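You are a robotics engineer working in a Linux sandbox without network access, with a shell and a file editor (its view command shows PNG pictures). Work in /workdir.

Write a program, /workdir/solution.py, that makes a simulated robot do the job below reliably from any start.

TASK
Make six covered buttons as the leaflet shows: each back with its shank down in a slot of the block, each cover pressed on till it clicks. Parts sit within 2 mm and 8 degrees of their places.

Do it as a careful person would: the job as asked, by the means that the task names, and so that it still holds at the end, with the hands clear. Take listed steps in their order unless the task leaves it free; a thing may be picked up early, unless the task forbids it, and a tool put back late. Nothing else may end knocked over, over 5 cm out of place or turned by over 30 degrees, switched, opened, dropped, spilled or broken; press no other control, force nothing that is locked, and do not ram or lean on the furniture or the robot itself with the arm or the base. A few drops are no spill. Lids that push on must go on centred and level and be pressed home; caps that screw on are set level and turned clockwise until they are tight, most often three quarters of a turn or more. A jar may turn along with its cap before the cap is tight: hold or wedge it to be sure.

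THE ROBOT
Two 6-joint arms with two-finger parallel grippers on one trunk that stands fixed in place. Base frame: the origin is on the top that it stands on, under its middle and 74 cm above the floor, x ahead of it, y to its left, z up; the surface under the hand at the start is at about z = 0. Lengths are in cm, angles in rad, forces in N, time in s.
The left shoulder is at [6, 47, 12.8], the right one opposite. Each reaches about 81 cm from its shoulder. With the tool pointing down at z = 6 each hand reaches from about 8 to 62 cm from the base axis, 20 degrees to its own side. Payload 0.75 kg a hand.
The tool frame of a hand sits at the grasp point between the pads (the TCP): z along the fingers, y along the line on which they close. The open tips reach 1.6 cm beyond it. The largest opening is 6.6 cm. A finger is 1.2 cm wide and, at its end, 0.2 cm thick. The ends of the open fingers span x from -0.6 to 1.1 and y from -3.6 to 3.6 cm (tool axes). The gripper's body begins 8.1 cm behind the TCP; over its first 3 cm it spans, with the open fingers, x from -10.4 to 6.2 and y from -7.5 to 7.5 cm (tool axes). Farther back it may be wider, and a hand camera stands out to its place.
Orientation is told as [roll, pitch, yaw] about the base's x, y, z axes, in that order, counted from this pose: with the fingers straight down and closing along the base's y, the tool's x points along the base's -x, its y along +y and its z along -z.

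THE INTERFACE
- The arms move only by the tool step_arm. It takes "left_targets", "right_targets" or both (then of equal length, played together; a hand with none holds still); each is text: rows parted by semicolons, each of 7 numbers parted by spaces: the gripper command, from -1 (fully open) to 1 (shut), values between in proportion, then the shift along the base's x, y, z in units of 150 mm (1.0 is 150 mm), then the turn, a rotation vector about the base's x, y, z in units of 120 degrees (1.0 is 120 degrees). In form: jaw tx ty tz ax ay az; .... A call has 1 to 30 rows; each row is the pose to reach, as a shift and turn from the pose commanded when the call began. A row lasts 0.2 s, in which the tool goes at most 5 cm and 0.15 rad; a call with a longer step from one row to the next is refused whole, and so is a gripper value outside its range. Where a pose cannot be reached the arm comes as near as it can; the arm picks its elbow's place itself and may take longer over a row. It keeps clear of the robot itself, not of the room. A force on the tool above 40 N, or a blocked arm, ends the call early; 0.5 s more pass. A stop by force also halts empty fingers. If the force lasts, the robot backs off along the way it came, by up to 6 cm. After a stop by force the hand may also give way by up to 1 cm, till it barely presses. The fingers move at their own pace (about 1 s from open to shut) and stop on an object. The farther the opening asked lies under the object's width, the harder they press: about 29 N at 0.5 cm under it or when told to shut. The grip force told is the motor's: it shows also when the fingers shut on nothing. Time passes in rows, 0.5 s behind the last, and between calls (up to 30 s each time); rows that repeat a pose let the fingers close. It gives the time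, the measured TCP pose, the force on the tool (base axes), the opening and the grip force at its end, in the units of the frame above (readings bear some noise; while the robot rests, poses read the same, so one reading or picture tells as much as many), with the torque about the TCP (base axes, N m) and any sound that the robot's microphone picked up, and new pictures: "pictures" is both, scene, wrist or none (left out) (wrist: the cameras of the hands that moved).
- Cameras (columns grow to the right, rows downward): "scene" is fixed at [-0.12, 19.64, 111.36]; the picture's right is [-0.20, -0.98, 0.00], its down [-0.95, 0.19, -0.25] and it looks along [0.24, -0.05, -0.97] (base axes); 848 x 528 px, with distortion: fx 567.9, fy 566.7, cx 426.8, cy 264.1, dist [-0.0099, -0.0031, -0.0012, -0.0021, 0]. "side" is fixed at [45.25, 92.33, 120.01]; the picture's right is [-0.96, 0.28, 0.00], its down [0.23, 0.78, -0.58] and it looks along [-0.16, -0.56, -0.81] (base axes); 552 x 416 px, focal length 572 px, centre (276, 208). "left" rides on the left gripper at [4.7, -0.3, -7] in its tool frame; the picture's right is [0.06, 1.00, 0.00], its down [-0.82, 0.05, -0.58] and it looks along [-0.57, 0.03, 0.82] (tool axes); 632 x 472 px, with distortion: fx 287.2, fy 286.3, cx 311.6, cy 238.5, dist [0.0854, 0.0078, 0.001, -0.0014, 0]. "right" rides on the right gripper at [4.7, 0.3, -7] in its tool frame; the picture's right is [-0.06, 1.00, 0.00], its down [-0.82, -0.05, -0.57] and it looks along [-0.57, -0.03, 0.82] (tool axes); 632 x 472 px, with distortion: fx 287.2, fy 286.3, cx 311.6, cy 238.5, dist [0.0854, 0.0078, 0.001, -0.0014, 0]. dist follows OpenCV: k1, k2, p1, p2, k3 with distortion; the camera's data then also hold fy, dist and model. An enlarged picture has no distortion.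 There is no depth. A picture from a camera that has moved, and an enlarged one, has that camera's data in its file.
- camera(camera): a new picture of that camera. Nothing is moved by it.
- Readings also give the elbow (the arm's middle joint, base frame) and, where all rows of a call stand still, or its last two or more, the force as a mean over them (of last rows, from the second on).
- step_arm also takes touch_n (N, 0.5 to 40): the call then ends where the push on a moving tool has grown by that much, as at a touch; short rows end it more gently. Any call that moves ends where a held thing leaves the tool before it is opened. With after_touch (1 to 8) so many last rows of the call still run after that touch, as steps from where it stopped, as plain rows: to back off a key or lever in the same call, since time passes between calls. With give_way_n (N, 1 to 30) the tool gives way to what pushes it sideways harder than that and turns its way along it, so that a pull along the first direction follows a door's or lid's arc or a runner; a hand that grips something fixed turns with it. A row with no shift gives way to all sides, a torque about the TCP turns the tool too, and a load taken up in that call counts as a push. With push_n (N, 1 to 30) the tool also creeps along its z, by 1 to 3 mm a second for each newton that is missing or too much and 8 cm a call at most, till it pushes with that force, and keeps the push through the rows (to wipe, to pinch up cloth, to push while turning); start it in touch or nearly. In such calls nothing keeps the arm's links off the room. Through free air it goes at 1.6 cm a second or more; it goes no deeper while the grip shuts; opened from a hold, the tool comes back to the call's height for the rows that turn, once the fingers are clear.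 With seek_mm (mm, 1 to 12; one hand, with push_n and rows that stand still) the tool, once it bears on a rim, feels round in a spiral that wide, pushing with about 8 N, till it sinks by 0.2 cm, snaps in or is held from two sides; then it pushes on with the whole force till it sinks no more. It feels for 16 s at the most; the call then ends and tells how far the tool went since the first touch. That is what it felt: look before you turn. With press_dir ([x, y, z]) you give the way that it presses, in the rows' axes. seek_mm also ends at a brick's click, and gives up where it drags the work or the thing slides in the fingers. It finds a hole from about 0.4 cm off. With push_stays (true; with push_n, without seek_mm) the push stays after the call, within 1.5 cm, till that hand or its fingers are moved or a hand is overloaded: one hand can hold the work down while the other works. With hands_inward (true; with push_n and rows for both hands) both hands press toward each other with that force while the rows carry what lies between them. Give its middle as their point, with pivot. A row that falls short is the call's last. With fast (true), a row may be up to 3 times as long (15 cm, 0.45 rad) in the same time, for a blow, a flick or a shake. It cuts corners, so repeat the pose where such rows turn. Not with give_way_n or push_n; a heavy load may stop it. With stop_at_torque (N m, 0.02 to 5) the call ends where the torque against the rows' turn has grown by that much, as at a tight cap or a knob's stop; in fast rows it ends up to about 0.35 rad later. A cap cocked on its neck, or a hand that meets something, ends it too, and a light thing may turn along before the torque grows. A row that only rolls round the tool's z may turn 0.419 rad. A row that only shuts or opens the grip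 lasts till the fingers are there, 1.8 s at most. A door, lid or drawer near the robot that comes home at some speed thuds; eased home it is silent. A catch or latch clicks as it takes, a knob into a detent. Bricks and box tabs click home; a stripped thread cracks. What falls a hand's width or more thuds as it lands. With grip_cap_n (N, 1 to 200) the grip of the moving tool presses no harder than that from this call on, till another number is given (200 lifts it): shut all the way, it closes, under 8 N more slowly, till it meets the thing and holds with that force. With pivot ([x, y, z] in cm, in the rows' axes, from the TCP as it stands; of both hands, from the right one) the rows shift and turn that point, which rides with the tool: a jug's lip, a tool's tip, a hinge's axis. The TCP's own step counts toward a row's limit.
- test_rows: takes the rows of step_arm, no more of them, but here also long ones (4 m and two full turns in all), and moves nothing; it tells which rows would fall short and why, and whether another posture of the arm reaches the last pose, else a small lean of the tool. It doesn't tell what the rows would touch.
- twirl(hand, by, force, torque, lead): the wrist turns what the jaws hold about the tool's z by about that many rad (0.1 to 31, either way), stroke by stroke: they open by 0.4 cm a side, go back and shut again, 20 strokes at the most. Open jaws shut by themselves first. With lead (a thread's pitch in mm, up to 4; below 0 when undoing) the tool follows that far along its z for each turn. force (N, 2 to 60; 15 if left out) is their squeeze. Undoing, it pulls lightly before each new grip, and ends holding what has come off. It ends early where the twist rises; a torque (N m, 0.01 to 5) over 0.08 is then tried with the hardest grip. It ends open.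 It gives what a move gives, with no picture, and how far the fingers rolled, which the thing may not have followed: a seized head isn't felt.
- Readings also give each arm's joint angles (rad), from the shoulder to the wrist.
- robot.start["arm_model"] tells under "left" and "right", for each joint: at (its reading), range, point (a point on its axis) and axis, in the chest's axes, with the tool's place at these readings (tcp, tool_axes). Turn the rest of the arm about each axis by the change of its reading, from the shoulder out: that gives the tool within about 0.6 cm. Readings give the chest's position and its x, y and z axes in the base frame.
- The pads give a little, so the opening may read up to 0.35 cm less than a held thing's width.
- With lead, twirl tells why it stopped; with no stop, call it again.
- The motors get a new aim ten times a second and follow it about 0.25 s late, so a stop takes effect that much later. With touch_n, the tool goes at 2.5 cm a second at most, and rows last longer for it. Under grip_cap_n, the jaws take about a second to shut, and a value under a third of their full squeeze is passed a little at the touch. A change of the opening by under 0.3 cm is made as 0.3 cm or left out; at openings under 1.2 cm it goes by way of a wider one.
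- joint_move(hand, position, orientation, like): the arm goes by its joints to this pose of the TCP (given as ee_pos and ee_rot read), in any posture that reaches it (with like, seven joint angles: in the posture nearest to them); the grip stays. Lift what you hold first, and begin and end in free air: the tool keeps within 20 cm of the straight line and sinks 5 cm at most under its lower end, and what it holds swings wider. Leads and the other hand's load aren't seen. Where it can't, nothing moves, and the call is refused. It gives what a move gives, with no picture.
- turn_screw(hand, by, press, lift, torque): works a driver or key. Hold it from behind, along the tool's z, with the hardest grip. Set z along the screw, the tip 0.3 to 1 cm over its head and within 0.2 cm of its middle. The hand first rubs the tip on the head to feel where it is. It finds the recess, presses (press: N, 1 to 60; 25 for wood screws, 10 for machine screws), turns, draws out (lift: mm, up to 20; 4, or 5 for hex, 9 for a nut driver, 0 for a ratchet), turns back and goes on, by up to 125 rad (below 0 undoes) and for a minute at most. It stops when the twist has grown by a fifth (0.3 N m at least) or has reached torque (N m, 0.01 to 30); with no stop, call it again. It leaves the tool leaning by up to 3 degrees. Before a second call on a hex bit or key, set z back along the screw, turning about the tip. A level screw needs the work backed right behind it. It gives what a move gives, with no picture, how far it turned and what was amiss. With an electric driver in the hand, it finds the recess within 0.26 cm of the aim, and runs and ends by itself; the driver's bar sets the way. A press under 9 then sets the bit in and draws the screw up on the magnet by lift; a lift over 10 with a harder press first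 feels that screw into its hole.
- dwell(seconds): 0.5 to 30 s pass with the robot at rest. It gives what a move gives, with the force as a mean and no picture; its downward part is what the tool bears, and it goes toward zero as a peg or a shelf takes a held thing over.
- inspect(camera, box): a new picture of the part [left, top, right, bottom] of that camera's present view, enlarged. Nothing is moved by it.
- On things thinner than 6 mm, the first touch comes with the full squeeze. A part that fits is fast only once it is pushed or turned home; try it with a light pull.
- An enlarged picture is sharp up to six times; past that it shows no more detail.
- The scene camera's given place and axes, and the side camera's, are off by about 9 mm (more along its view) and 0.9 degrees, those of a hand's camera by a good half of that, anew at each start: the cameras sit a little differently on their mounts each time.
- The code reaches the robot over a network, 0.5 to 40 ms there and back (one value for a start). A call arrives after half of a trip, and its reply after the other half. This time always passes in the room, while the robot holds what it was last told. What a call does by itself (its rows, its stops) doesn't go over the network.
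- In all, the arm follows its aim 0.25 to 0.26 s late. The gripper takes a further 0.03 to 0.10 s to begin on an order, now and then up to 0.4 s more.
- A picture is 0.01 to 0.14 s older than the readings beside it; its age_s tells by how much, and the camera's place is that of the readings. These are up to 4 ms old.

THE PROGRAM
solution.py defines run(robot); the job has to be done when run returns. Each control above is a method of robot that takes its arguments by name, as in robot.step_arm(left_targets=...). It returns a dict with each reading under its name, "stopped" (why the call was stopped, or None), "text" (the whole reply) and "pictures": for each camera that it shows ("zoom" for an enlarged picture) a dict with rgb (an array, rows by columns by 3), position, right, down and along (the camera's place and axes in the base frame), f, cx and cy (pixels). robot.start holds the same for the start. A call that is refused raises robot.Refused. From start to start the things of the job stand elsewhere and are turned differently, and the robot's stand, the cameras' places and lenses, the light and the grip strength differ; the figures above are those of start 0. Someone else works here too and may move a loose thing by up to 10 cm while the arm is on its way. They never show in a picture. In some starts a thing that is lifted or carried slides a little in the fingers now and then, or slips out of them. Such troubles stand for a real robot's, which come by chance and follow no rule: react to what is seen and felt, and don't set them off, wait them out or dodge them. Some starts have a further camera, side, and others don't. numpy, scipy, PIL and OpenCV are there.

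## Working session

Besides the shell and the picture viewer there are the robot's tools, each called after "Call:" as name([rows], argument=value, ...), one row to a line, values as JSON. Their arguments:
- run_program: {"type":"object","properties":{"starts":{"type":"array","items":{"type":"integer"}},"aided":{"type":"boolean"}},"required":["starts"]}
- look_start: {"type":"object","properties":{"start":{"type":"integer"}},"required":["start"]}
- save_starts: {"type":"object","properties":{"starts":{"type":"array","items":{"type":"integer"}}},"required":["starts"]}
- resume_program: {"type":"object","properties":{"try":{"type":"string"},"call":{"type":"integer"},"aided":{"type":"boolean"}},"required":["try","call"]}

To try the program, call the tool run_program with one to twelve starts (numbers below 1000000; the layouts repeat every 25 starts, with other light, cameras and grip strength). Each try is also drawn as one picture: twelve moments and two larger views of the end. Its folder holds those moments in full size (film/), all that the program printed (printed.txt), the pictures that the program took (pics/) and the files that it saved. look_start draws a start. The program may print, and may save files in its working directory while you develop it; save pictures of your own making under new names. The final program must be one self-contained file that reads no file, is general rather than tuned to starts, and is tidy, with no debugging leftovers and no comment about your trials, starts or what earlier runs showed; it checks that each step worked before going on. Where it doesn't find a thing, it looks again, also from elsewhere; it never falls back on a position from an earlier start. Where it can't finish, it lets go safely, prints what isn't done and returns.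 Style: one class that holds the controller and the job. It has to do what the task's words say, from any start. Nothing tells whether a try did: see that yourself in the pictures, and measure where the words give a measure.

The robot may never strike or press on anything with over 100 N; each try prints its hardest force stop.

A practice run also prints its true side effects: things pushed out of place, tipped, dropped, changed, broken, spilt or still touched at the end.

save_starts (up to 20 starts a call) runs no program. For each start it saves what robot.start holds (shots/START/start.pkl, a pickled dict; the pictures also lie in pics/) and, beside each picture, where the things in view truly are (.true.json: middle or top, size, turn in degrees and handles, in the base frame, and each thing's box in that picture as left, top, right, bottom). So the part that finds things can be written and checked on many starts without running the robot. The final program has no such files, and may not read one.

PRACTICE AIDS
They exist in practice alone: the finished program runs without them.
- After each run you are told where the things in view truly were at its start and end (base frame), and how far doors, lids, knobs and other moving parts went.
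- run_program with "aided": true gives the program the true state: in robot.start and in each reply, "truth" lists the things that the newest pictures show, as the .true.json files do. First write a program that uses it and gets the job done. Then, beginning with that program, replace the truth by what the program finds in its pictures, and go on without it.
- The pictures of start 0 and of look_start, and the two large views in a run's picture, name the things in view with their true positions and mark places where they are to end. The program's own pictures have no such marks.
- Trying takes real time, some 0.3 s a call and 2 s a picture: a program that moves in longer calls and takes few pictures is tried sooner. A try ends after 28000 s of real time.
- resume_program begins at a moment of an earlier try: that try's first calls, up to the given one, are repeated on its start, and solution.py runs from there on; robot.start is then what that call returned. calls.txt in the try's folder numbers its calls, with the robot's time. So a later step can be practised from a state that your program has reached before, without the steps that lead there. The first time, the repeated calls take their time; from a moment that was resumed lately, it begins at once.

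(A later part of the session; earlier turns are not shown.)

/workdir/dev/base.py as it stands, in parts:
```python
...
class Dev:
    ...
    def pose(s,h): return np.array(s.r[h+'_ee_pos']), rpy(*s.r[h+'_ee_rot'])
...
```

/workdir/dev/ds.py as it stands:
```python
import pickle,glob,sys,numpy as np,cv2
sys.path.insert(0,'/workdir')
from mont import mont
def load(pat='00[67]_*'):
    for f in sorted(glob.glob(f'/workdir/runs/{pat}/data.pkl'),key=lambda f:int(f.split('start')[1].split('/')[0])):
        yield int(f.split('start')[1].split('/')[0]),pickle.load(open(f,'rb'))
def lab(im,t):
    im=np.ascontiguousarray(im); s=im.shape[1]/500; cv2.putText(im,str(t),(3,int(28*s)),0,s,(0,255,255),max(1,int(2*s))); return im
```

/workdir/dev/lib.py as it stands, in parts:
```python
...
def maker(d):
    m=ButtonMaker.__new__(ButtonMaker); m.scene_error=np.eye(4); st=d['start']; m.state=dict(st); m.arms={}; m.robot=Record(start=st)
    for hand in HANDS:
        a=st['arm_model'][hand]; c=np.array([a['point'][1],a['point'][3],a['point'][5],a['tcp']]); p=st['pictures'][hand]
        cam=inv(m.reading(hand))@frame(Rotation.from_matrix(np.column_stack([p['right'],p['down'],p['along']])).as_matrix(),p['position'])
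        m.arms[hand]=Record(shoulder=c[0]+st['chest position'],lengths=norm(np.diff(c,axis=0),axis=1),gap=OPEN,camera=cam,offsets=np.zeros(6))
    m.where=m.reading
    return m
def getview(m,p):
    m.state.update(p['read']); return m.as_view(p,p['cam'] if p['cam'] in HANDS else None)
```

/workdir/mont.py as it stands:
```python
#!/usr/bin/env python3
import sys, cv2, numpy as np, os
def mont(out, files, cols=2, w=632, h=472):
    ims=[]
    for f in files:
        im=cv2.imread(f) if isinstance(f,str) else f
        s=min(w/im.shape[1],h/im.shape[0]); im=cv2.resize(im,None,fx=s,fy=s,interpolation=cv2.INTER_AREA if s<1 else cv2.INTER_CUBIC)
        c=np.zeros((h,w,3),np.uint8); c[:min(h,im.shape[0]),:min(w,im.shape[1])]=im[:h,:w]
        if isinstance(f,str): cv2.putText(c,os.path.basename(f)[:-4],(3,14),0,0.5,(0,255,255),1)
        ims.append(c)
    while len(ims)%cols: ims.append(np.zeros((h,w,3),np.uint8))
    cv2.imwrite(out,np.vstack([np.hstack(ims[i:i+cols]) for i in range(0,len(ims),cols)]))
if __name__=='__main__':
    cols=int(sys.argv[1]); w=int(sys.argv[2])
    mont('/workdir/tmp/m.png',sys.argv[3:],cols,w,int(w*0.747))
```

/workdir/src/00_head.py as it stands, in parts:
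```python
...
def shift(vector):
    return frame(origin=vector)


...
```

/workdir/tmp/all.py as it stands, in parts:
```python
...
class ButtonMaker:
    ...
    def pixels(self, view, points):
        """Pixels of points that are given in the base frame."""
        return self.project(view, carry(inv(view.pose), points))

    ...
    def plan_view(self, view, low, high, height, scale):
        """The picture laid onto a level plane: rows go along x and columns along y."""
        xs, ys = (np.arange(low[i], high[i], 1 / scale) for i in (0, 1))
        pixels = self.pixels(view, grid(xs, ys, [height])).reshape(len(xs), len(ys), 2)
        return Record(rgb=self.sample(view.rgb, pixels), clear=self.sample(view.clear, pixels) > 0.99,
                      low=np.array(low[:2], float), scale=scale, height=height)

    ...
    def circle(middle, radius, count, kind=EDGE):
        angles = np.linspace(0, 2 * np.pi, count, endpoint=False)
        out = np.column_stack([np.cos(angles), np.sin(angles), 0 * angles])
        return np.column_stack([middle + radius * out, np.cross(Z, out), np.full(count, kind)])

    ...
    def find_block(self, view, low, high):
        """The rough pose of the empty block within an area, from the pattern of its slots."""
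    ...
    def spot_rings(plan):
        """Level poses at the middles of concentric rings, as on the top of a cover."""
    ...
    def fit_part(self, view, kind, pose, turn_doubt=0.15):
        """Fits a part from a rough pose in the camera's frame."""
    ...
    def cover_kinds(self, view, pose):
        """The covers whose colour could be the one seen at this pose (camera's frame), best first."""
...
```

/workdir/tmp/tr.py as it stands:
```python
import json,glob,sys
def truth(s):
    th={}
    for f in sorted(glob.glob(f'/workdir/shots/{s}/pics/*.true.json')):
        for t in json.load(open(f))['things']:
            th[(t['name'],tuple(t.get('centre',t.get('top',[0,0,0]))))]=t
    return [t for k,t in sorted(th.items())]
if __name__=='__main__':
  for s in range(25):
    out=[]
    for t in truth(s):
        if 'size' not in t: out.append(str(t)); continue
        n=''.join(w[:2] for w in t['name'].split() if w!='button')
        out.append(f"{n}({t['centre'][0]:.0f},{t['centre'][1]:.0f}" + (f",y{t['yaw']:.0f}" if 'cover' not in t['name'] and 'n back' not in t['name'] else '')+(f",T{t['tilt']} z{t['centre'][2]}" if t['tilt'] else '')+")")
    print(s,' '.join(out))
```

View /workdir/start0/pics/000_scene.png

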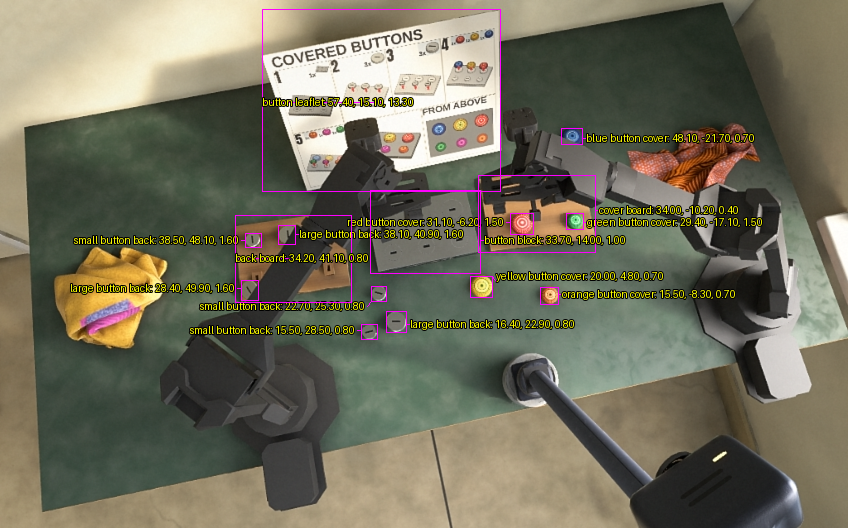

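```bash
cd /workdir && cat tmp/truth.txt | cut -c1-420; ls runs/007_start8/pics | head -60
```

```text
--- 0
   back board [34.2, 41.1, 0.8] [22.0, 16.0, 1.6] -93.0 0 [0.0, 1.6] 
   blue button cover [48.1, -21.7, 0.7] [4.4, 4.4, 1.4] 123.0 0 [0.0, 1.4] 
   button block [33.7, 14.0, 1.0] [21.0, 13.5, 2.0] -90.0 0 [0.0, 2.0] 
   button leaflet [57.4, 15.1, 13.3] [42.0, 19.3, 26.5] -89.0 0 [0.0, 26.5] 
   cover board [34.0, -10.2, 0.4] [22.0, 16.0, 0.8] -94.0 0 [0.0, 0.8] 
   green button cover [29.4, -17.1, 1.5] [3.4, 3.4, 1.4] -94.0 0 [0.8, 2.2] 
   large button back [16.4, 22.9, 0.8] [4.0, 4.0, 1.6] 77.0 0 [0.0, 1.6] 
   large button back [28.4, 49.9, 1.6] [4.0, 4.0, 1.6] -157.0 24 [0.0, 3.1] 
   large button back [38.1, 40.9, 1.6] [4.0, 4.0, 1.6] -3.0 0 [0.8, 2.4] 
   orange button cover [15.5, -8.3, 0.7] [3.4, 3.4, 1.4] -144.0 0 [0.0, 1.4] 
   pink button cover [38.0, -10.6, 1.5] [3.4, 3.4, 1.4] -94.0 0 [0.8, 2.2] 
   red button cover [31.1, -6.2, 1.5] [4.4, 4.4, 1.4] 78.0 0 [0.8, 2.2] 
   small button back [15.5, 28.5, 0.8] [3.0, 3.0, 1.6] -88.0 0 [0.0, 1.6] 
   small button back [22.7, 25.3, 0.8] [3.0, 3.0, 1.6] 64.0 0 [0.0, 1.6] 
   small button back [38.5, 48.1, 1.6] [3.0, 3.0, 1.6] -3.0 0 [0.8, 2.4] 
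   yellow button cover [20.0, 4.8, 0.7] [4.4, 4.4, 1.4] -148.0 0 [0.0, 1.4] 
--- 1
   back board [28.7, 39.0, 0.8] [22.0, 16.0, 1.6] -90.0 0 [0.0, 1.6] 
   blue button cover [54.7, -26.0, 0.7] [4.4, 4.4, 1.4] 106.0 0 [0.0, 1.4] 
   button block [28.7, 14.0, 1.0] [21.0, 13.5, 2.0] -90.0 0 [0.0, 2.0] 
   button leaflet [50.2, 15.2, 13.3] [42.0, 19.3, 26.5] -86.0 0 [0.0, 26.5] 
   cover board [28.7, -11.0, 0.4] [22.0, 16.0, 0.8] -90.0 0 [0.0, 0.8] 
   green button cover [24.7, -18.2, 1.5] [3.4, 3.4, 1.4] -90.0 0 [0.8, 2.2] 
   large button back [25.6, 36.9, 1.6] [4.0, 4.0, 1.6] -2.0 24 [0.0, 3.1] 
   large button back [32.7, 39.0, 1.6] [4.0, 4.0, 1.6] 0.0 0 [0.8, 2.4] 
   large button back [32.7, 54.7, 0.8] [4.0, 4.0, 1.6] 95.0 0 [0.0, 1.6] 
   orange button cover [47.0, -16.5, 0.7] [3.4, 3.4, 1.4] -153.0 0 [0.0, 1.4] 
   pink button cover [32.7, -11.0, 1.5] [3.4, 3.4, 1.4] -90.0 0 [0.8, 2.2] 
   red button cover [21.6, -11.9, 1.5] [4.4, 4.4, 1.4] -34.0 0 [0.8, 2.2] 
   small button back [19.4, 32.4, 0.8] [3.0, 3.0, 1.6] -18.0 0 [0.0, 1.6] 
   small button back [32.7, 46.2, 1.6] [3.0, 3.0, 1.6] 0.0 0 [0.8, 2.4] 
   small button back [46.0, 46.3, 0.8] [3.0, 3.0, 1.6] 18.0 0 [0.0, 1.6] 
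   yellow button cover [12.0, -5.1, 0.7] [4.4, 4.4, 1.4] 131.0 0 [0.0, 1.4] 
--- 2
   back board [28.7, 34.0, 0.8] [22.0, 16.0, 1.6] -90.0 0 [0.0, 1.6] 
   blue button cover [38.6, -17.0, 1.1] [4.4, 4.4, 1.4] 26.0 12 [-0.1, 2.4] 
   button block [28.7, 9.0, 1.0] [21.0, 13.5, 2.0] -90.0 0 [0.0, 2.0] 
   button leaflet [50.4, 9.6, 13.3] [42.0, 19.3, 26.5] -95.0 0 [0.0, 26.5] 
   cover board [28.7, -16.0, 0.4] [22.0, 16.0, 0.8] -90.0 0 [0.0, 0.8] 
   green button cover [24.7, -23.2, 1.5] [3.4, 3.4, 1.4] -90.0 0 [0.8, 2.2] 
   large button back [13.5, 4.4, 0.8] [4.0, 4.0, 1.6] -90.0 0 [0.0, 1.6] 
   large button back [32.7, 34.0, 1.6] [4.0, 4.0, 1.6] 0.0 0 [0.8, 2.4] 
   large button back [45.0, 46.4, 0.8] [4.0, 4.0, 1.6] 114.0 0 [0.0, 1.6] 
   orange button cover [14.6, -17.0, 0.7] [3.4, 3.4, 1.4] -68.0 0 [0.0, 1.4] 
   pink button cover [32.7, -16.0, 1.5] [3.4, 3.4, 1.4] -90.0 0 [0.8, 2.2] 
   red button cover [8.9, -2.0, 0.7] [4.4, 4.4, 1.4] 90.0 0 [0.0, 1.4] 
   small button back [17.9, 13.9, 0.8] [3.0, 3.0, 1.6] 166.0 0 [0.0, 1.6] 
   small button back [21.3, 34.0, 1.6] [3.0, 3.0, 1.6] 6.0 0 [0.8, 2.4] 
   small button back [32.7, 41.2, 1.6] [3.0, 3.0, 1.6] 0.0 0 [0.8, 2.4] 
   yellow button cover [28.9, -7.9, 1.5] [4.4, 4.4, 1.4] -153.0 0 [0.8, 2.2] 
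--- 3
   back board [33.7, 39.0, 0.8] [22.0, 16.0, 1.6] -90.0 0 [0.0, 1.6] 
   blue button cover [58.7, -13.9, 0.7] [4.4, 4.4, 1.4] -154.0 0 [0.0, 1.4] 
   button block [33.7, 14.0, 1.0] [21.0, 13.5, 2.0] -90.0 0 [0.0, 2.0] 
   button leaflet [57.5, 12.7, 13.3] [42.0, 19.3, 26.5] -84.0 0 [0.0, 26.5] 
   cover board [33.6, -12.3, 0.4] [22.0, 16.0, 0.8] -89.0 0 [0.0, 0.8] 
   green button cover [29.8, -19.6, 1.5] [3.4, 3.4, 1.4] -89.0 0 [0.8, 2.2] 
   large button back [16.0, 7.2, 0.8] [4.0, 4.0, 1.6] -46.0 0 [0.0, 1.6] 
   large button back [37.7, 39.0, 1.6] [4.0, 4.0, 1.6] 0.0 0 [0.8, 2.4] 
   large button back [56.6, 41.7, 0.8] [4.0, 4.0, 1.6] 140.0 0 [0.0, 1.6] 
   orange button cover [40.1, -3.3, 1.5] [3.4, 3.4, 1.4] -50.0 0 [0.8, 2.2] 
   pink button cover [37.6, -12.2, 1.5] [3.4, 3.4, 1.4] -89.0 0 [0.8, 2.2] 
   red button cover [17.9, -24.8, 0.7] [4.4, 4.4, 1.4] 63.0 0 [0.0, 1.4] 
   small button back [32.8, 30.0, 1.5] [3.0, 3.0, 1.6] 62.0 31 [0.1, 3.0] 
   small button back [37.7, 46.2, 1.6] [3.0, 3.0, 1.6] 0.0 0 [0.8, 2.4] 
   small button back [46.9, 61.2, 0.8] [3.0, 3.0, 1.6] -85.0 0 [0.0, 1.6] 
   yellow button cover [20.2, 17.4, 0.7] [4.4, 4.4, 1.4] 130.0 0 [0.0, 1.4] 
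--- 4
   back board [33.7, 39.0, 0.8] [22.0, 16.0, 1.6] -90.0 0 [0.0, 1.6] 
   blue button cover [19.3, -21.0, 0.7] [4.4, 4.4, 1.4] -130.0 0 [0.0, 1.4] 
   button block [33.7, 14.0, 1.0] [21.0, 13.5, 2.0] -90.0 0 [0.0, 2.0] 
   button leaflet [58.5, 15.0, 13.3] [42.0, 19.3, 26.5] -95.0 0 [0.0, 26.5] 
   cover board [34.6, -13.3, 0.4] [22.0, 16.0, 0.8] -90.0 0 [0.0, 0.8] 
   green button cover [30.7, -20.5, 1.5] [3.4, 3.4, 1.4] -90.0 0 [0.8, 2.2] 
   large button back [33.9, 56.5, 0.8] [4.0, 4.0, 1.6] -103.0 0 [0.0, 1.6] 
   large button back [37.7, 39.0, 1.6] [4.0, 4.0, 1.6] 0.0 0 [0.8, 2.4] 
   large button back [43.1, 56.8, 0.8] [4.0, 4.0, 1.6] -86.0 0 [0.0, 1.6] 
   orange button cover [29.4, -13.1, 1.5] [3.4, 3.4, 1.4] 32.0 0 [0.8, 2.2] 
   pink button cover [38.6, -13.3, 1.5] [3.4, 3.4, 1.4] -90.0 0 [0.8, 2.2] 
   red button cover [15.6, -5.4, 0.7] [4.4, 4.4, 1.4] -24.0 0 [0.0, 1.4] 
   small button back [30.2, 29.2, 1.6] [3.0, 3.0, 1.6] -58.0 0 [0.8, 2.4] 
   small button back [37.7, 46.2, 1.6] [3.0, 3.0, 1.6] 0.0 0 [0.8, 2.4] 
   small button back [47.9, 41.4, 0.8] [3.0, 3.0, 1.6] -29.0 0 [0.0, 1.6] 
   yellow button cover [36.1, -3.4, 1.5] [4.4, 4.4, 1.4] -172.0 0 [0.8, 2.2] 
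--- 5
   back board [33.7, 44.0, 0.8] [22.0, 16.0, 1.6] -90.0 0 [0.0, 1.6] 
   blue button cover [20.2, 2.6, 0.7] [4.4, 4.4, 1.4] -63.0 0 [0.0, 1.4] 
   button block [33.7, 19.0, 1.0] [21.0, 13.5, 2.0] -90.0 0 [0.0, 2.0] 
   button leaflet [58.3, 21.7, 13.3] [42.0, 19.3, 26.5] -94.0 0 [0.0, 26.5] 
   green button cover [29.7, -13.2, 1.5] [3.4, 3.4, 1.4] -90.0 0 [0.8, 2.2] 
   large button back [17.7, 28.6, 0.8] [4.0, 4.0, 1.6] -117.0 0 [0.0, 1.6] 
   large button back [25.2, 56.2, 0.8] [4.0, 4.0, 1.6] 151.0 24 [-0.7, 2.3] 
   large button back [37.7, 44.0, 1.6] [4.0, 4.0, 1.6] 0.0 0 [0.8, 2.4] 
   orange button cover [48.2, -16.8, 0.7] [3.4, 3.4, 1.4] 22.0 0 [0.0, 1.4] 
000_left.json
000_left.png
000_right.json
000_right.png
000_scene.json
000_scene.png
000_side.json
000_side.png
005_scene.json
005_scene.png
006_zoom.json
006_zoom.png
007_zoom.json
007_zoom.png
008_zoom.json
008_zoom.png
009_zoom.json
009_zoom.png
010_zoom.json
010_zoom.png
011_zoom.json
011_zoom.png
014_zoom.json
014_zoom.png
016_zoom.json
016_zoom.png
018_zoom.json
018_zoom.png
020_zoom.json
020_zoom.png
022_zoom.json
022_zoom.png
025_zoom.json
025_zoom.png
027_zoom.json
027_zoom.png
029_zoom.json
029_zoom.png
032_zoom.json
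032_zoom.png
034_zoom.json
034_zoom.png
037_zoom.json
037_zoom.png
039_zoom.json
039_zoom.png
041_zoom.json
041_zoom.png
044_zoom.json
044_zoom.png
045_zoom.json
045_zoom.png
047_zoom.json
047_zoom.png
048_zoom.json
048_zoom.png
050_zoom.json
050_zoom.png
051_zoom.json
051_zoom.png
```

```bash
cd /workdir && cat > dev/crops.py <<'EOF'
from lib import *
ims=[]
for s,d in load():
    m=maker(d); P=d['pics']
    al={(t['name'],tuple(t['centre'])):t for p in P[:7] for t in p['truth']}; th=[t for t in al.values() if t['name'].endswith(('button back','button cover'))]
    sv=getview(m,P[0]); m.block=m.find_block(sv,[18,-10],[44,35]); B=[p for p in P if p['tag']=='block'][0]['block']
    m.scene_error=shift(B+2*Z-m.block[:3,3])
    vs=[getview(m,p) for p in P if p['tag']=='tile']
    row=[]
    for t in sorted(th,key=lambda t:(t['name'].split()[-1],t['name']))[:12]:
        c=np.array(t['centre'])+[0,0,.7]
        v=max(vs,key=lambda v:min(*m.pixels(v,c[None])[0],*(v.size-m.pixels(v,c[None])[0])))
        pl=m.plan_view(v,c[:2]-4,c[:2]+4,c[2],14); row.append(pl.rgb[::-1,::-1,::-1].astype('uint8'))
    while len(row)<12: row.append(row[0]*0)
    ims+=row; print(s,vs[0].size,vs[0].focal)
mont('/workdir/tmp/m.png',ims,12,112,112)
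EOF
cd dev && python3 crops.py
```

```text
2 [848 527] [1506.9 1506.9]
3 [848 527] [1298.6 1298.6]
8 [848 527] [1139.7 1139.7]
9 [848 527] [1803. 1803.]
10 [848 527] [1585.3 1585.3]
13 [848 527] [2207.3 2207.3]
15 [848 527] [1685.2 1685.2]
19 [848 527] [2018.3 2018.3]
22 [848 527] [1476.7 1476.7]
24 [848 527] [1554.2 1554.2]
```

View /workdir/tmp/m.png

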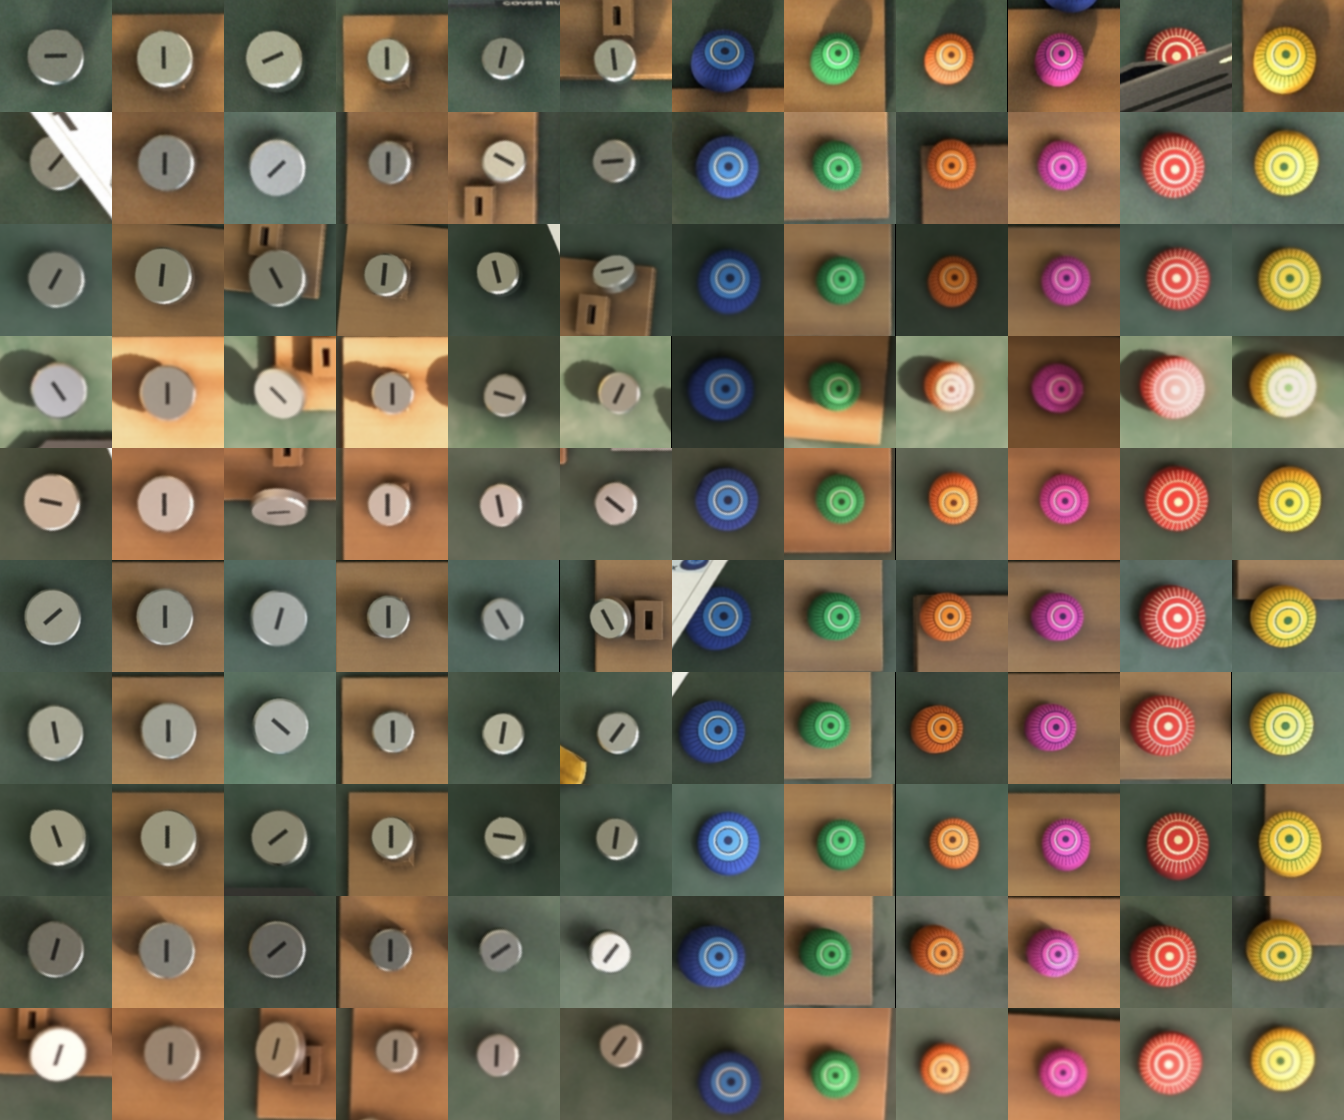

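```bash
cd /workdir && cat > dev/dbg1.py <<'EOF'
from lib import *
for s,d in load():
    if s not in (8,9,15,24): continue
    m=maker(d); P=d['pics']
    al={(t['name'],tuple(t['centre'])):t for p in P[:7] for t in p['truth']}; th=[t for t in al.values() if t['name'].endswith(('button cover'))]
    sv=getview(m,P[0]); m.block=m.find_block(sv,[18,-10],[44,35]); B=[p for p in P if p['tag']=='block'][0]['block']
    m.scene_error=shift(B+2*Z-m.block[:3,3])
    vs=[getview(m,p) for p in P if p['tag']=='tile']
    for t in sorted(th,key=lambda t:(t['name'].split()[-1],t['name']))[:12]:
        c=np.array(t['centre'])+[0,0,.7]
        v=max(vs,key=lambda v:min(*m.pixels(v,c[None])[0],*(v.size-m.pixels(v,c[None])[0])))
        pl=m.plan_view(v,c[:2]-4,c[:2]+4,1.8,12)
        sp=list(m.spot_rings(pl)); k=t['name'].replace('button ','')
        out=[]
        for p in sp:
            g=inv(v.pose)@p; f=m.fit_part(v,k,g)
            out.append((m.cover_kinds(v,g),round(f.share,2),(v.pose@f.pose)[2,2:].round(1)))
        print(s,k,out)
EOF
cd dev && python3 dbg1.py
```

```text
8 blue cover [(['blue cover'], np.float64(0.86), array([1., 0.]))]
8 green cover [(['green cover'], np.float64(0.82), array([1. , 1.5]))]
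8 orange cover [(['orange cover'], np.float64(0.86), array([ 1. , -0.4]))]
8 pink cover [(['pink cover'], np.float64(0.85), array([ 1. , -1.2]))]
8 red cover [(['red cover'], np.float64(0.96), array([ 1. , -0.3]))]
8 yellow cover [(['yellow cover'], np.float64(0.87), array([ 1. , -0.7]))]
9 blue cover [(['blue cover'], np.float64(0.89), array([1. , 2.8]))]
9 green cover [(['green cover'], np.float64(0.79), array([1. , 2.8]))]
9 orange cover [(['orange cover'], np.float64(0.85), array([1. , 0.5])), (['yellow cover', 'orange cover'], np.float64(0.19), array([1. , 2.2]))]
9 pink cover [(['pink cover'], np.float64(0.76), array([1. , 2.3]))]
9 red cover [(['red cover', 'orange cover'], np.float64(0.82), array([1. , 0.2]))]
9 yellow cover [(['yellow cover'], np.float64(0.8), array([1. , 0.5]))]
15 blue cover [(['blue cover'], np.float64(0.9), array([ 1. , -1.6]))]
15 green cover [(['green cover'], np.float64(0.83), array([1. , 0.8]))]
15 orange cover [(['orange cover', 'yellow cover'], np.float64(0.87), array([ 1. , -0.7]))]
15 pink cover [(['pink cover'], np.float64(0.81), array([ 1. , -1.7]))]
15 red cover [(['red cover'], np.float64(0.44), array([1. , 0.2])), (['red cover'], np.float64(0.93), array([ 1. , -0.3]))]
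15 yellow cover [(['yellow cover'], np.float64(0.87), array([ 1. , -1.3]))]
24 blue cover [(['blue cover'], np.float64(0.89), array([1. , 3.2]))]
24 green cover [(['green cover'], np.float64(0.75), array([1. , 2.3]))]
24 orange cover [(['orange cover'], np.float64(0.86), array([1. , 0.2]))]
24 pink cover [(['pink cover'], np.float64(0.85), array([1., 2.]))]
24 red cover [(['red cover', 'orange cover'], np.float64(0.92), array([ 1. , -0.7]))]
24 yellow cover [(['yellow cover'], np.float64(0.86), array([ 1. , -1.2]))]
```

```bash
cd /workdir && ./mont.py 2 700 runs/007_start8/pics/000_side.png runs/007_start8/pics/018_zoom.png runs/007_start8/pics/022_zoom.png runs/007_start3/pics/005_scene.png; python3 - <<'EOF'
import pickle
d=pickle.load(open('/workdir/runs/007_start8/data.pkl','rb'))
print({k:v for k,v in d['start'].items() if k not in('pictures','truth','text','arm_model')})
print(d['start']['arm_model']['left']['range'])
p=d['pics'][9]; print({k:v for k,v in p.items() if k not in('rgb','truth','read')}); print(p['truth'][0])
EOF
```

```text
{'stopped': None, 't': 0.0, 'left_ee_pos': [38.0, 36.74, 26.83], 'left_ee_rot': [0.005, 0.014, -0.002], 'left_contact_force': [-0.3, -0.2, 0.7], 'left_moment': [-0.02, 0.04, -0.01], 'left_finger_gap': 6.61, 'left_grip_force': 0.0, 'left_joint angles': [0.311, -0.059, 0.0, 1.508, -0.002, 1.709, 0.309], 'left_elbow': [9.88, 45.69, 43.11], 'right_ee_pos': [34.6, -6.75, 21.43], 'right_ee_rot': [-0.016, 0.01, 0.003], 'right_contact_force': [0.3, -0.1, -0.2], 'right_moment': [0.0, 0.02, 0.0], 'right_finger_gap': 6.61, 'right_grip_force': 0.2, 'right_joint angles': [0.953, 0.529, 0.0, 0.85, 0.0, 1.782, 0.948], 'right_elbow': [17.79, -30.51, 35.68], 'chest position': [0.0, 0.02, 12.81], 'chest axes': [[1.0, 0.0, 0.0], [0.0, 1.0, 0.0], [0.0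, 0.0, 1.0]]}
[[-3.05433, 3.05433], [-1.81514, 1.22173], [0.0, 0.0], [0.03491, 3.10669], [-3.05433, 3.05433], [-1.8326, 2.19911], [-3.05433, 3.05433]]
{'position': array([32.02, 20.65, 11.98]), 'right': array([-0.0589,  0.9982,  0.0097]), 'down': array([0.8228, 0.043 , 0.5668]), 'along': array([ 0.5653,  0.0413, -0.8238]), 'f': 302.4, 'cx': 311.8, 'cy': 238.8, 'age_s': 0.027, 'tag': 'block', 'cam': 'left', 'block': array([33.7, 14. ,  0. ])}
{'name': 'large button back', 'centre': [17.9, 21.5, 0.8], 'size': [4.0, 4.0, 1.6], 'yaw': 152.0, 'tilt': 0, 'foot_top_z': [0.0, 1.6]}
```

View /workdir/tmp/m.png

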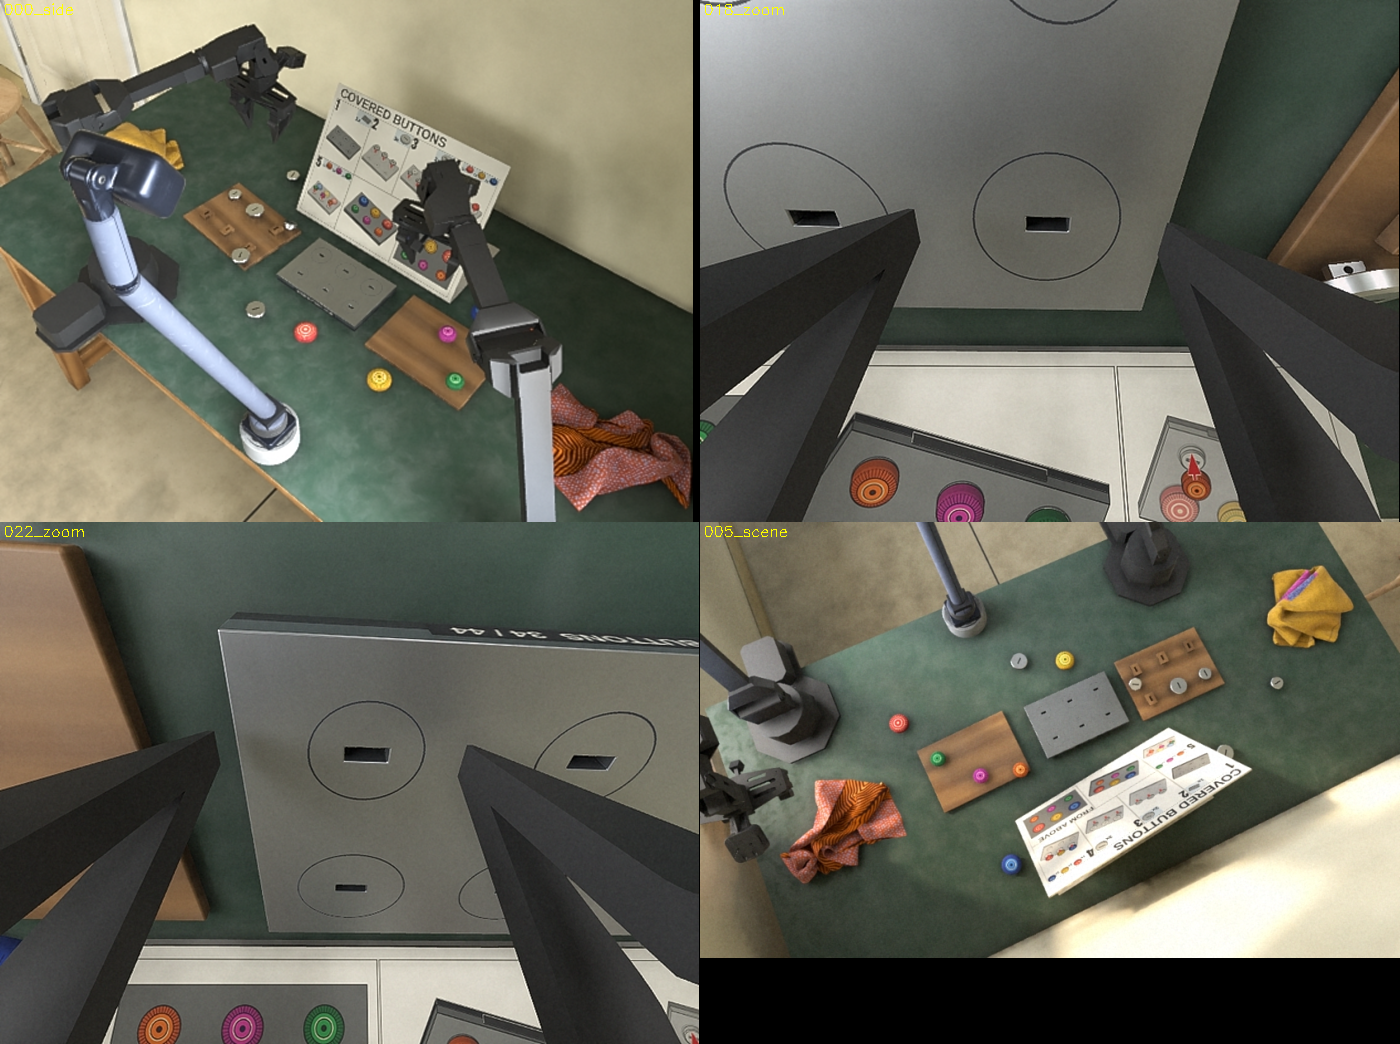

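```bash
cd /workdir && cat > dev/layouts.py <<'EOF'
import sys; sys.path.insert(0,'/workdir/tmp'); sys.path.insert(0,'/workdir')
from tr import truth
import numpy as np,cv2
from mont import mont
ims=[];names=set()
for s in range(25):
    S=2.0; im=np.full((170,320,3),255,np.uint8)
    P=lambda x,y:(int((92-y)*S),int((76-x)*S))
    for t in truth(s):
        if 'size' not in t: continue
        names.add(t['name']); c=t['centre']; a=np.radians(t['yaw']); R=np.array([[np.cos(a),-np.sin(a)],[np.sin(a),np.cos(a)]])
        if t['name'].endswith(('n back','n cover')): cv2.circle(im,P(*c[:2]),int(t['size'][0]/2*S),(0,0,255) if 'cover' in t['name'] else (80,80,80),-1)
        else:
            q=np.array([[1,1],[1,-1],[-1,-1],[-1,1]])*t['size'][:2]/2@R.T+c[:2]
            cv2.polylines(im,[np.array([P(*p) for p in q])],True,(0,150,0) if 'board' in t['name'] or 'button' in t['name'] else (255,0,0),1)
    for y in(47,-47): cv2.circle(im,P(6,y),int(57*S),(200,200,200),1); cv2.circle(im,P(6,y),int(10*S),(0,0,0),1)
    cv2.circle(im,P(0,0),int(5.5*S),(0,0,0),1); cv2.putText(im,str(s),(3,14),0,.5,(0,0,0)); im[-1]=0; im[:,-1]=0
    ims.append(im)
mont('/workdir/tmp/m.png',ims,5,320,170); print(names)
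EOF
python3 dev/layouts.py
```

```text
{'large button back', 'cover board', 'blue button cover', 'pink button cover', 'small button back', 'back board', 'button block', 'red button cover', 'button leaflet', 'green button cover', 'orange button cover', 'yellow button cover'}
```

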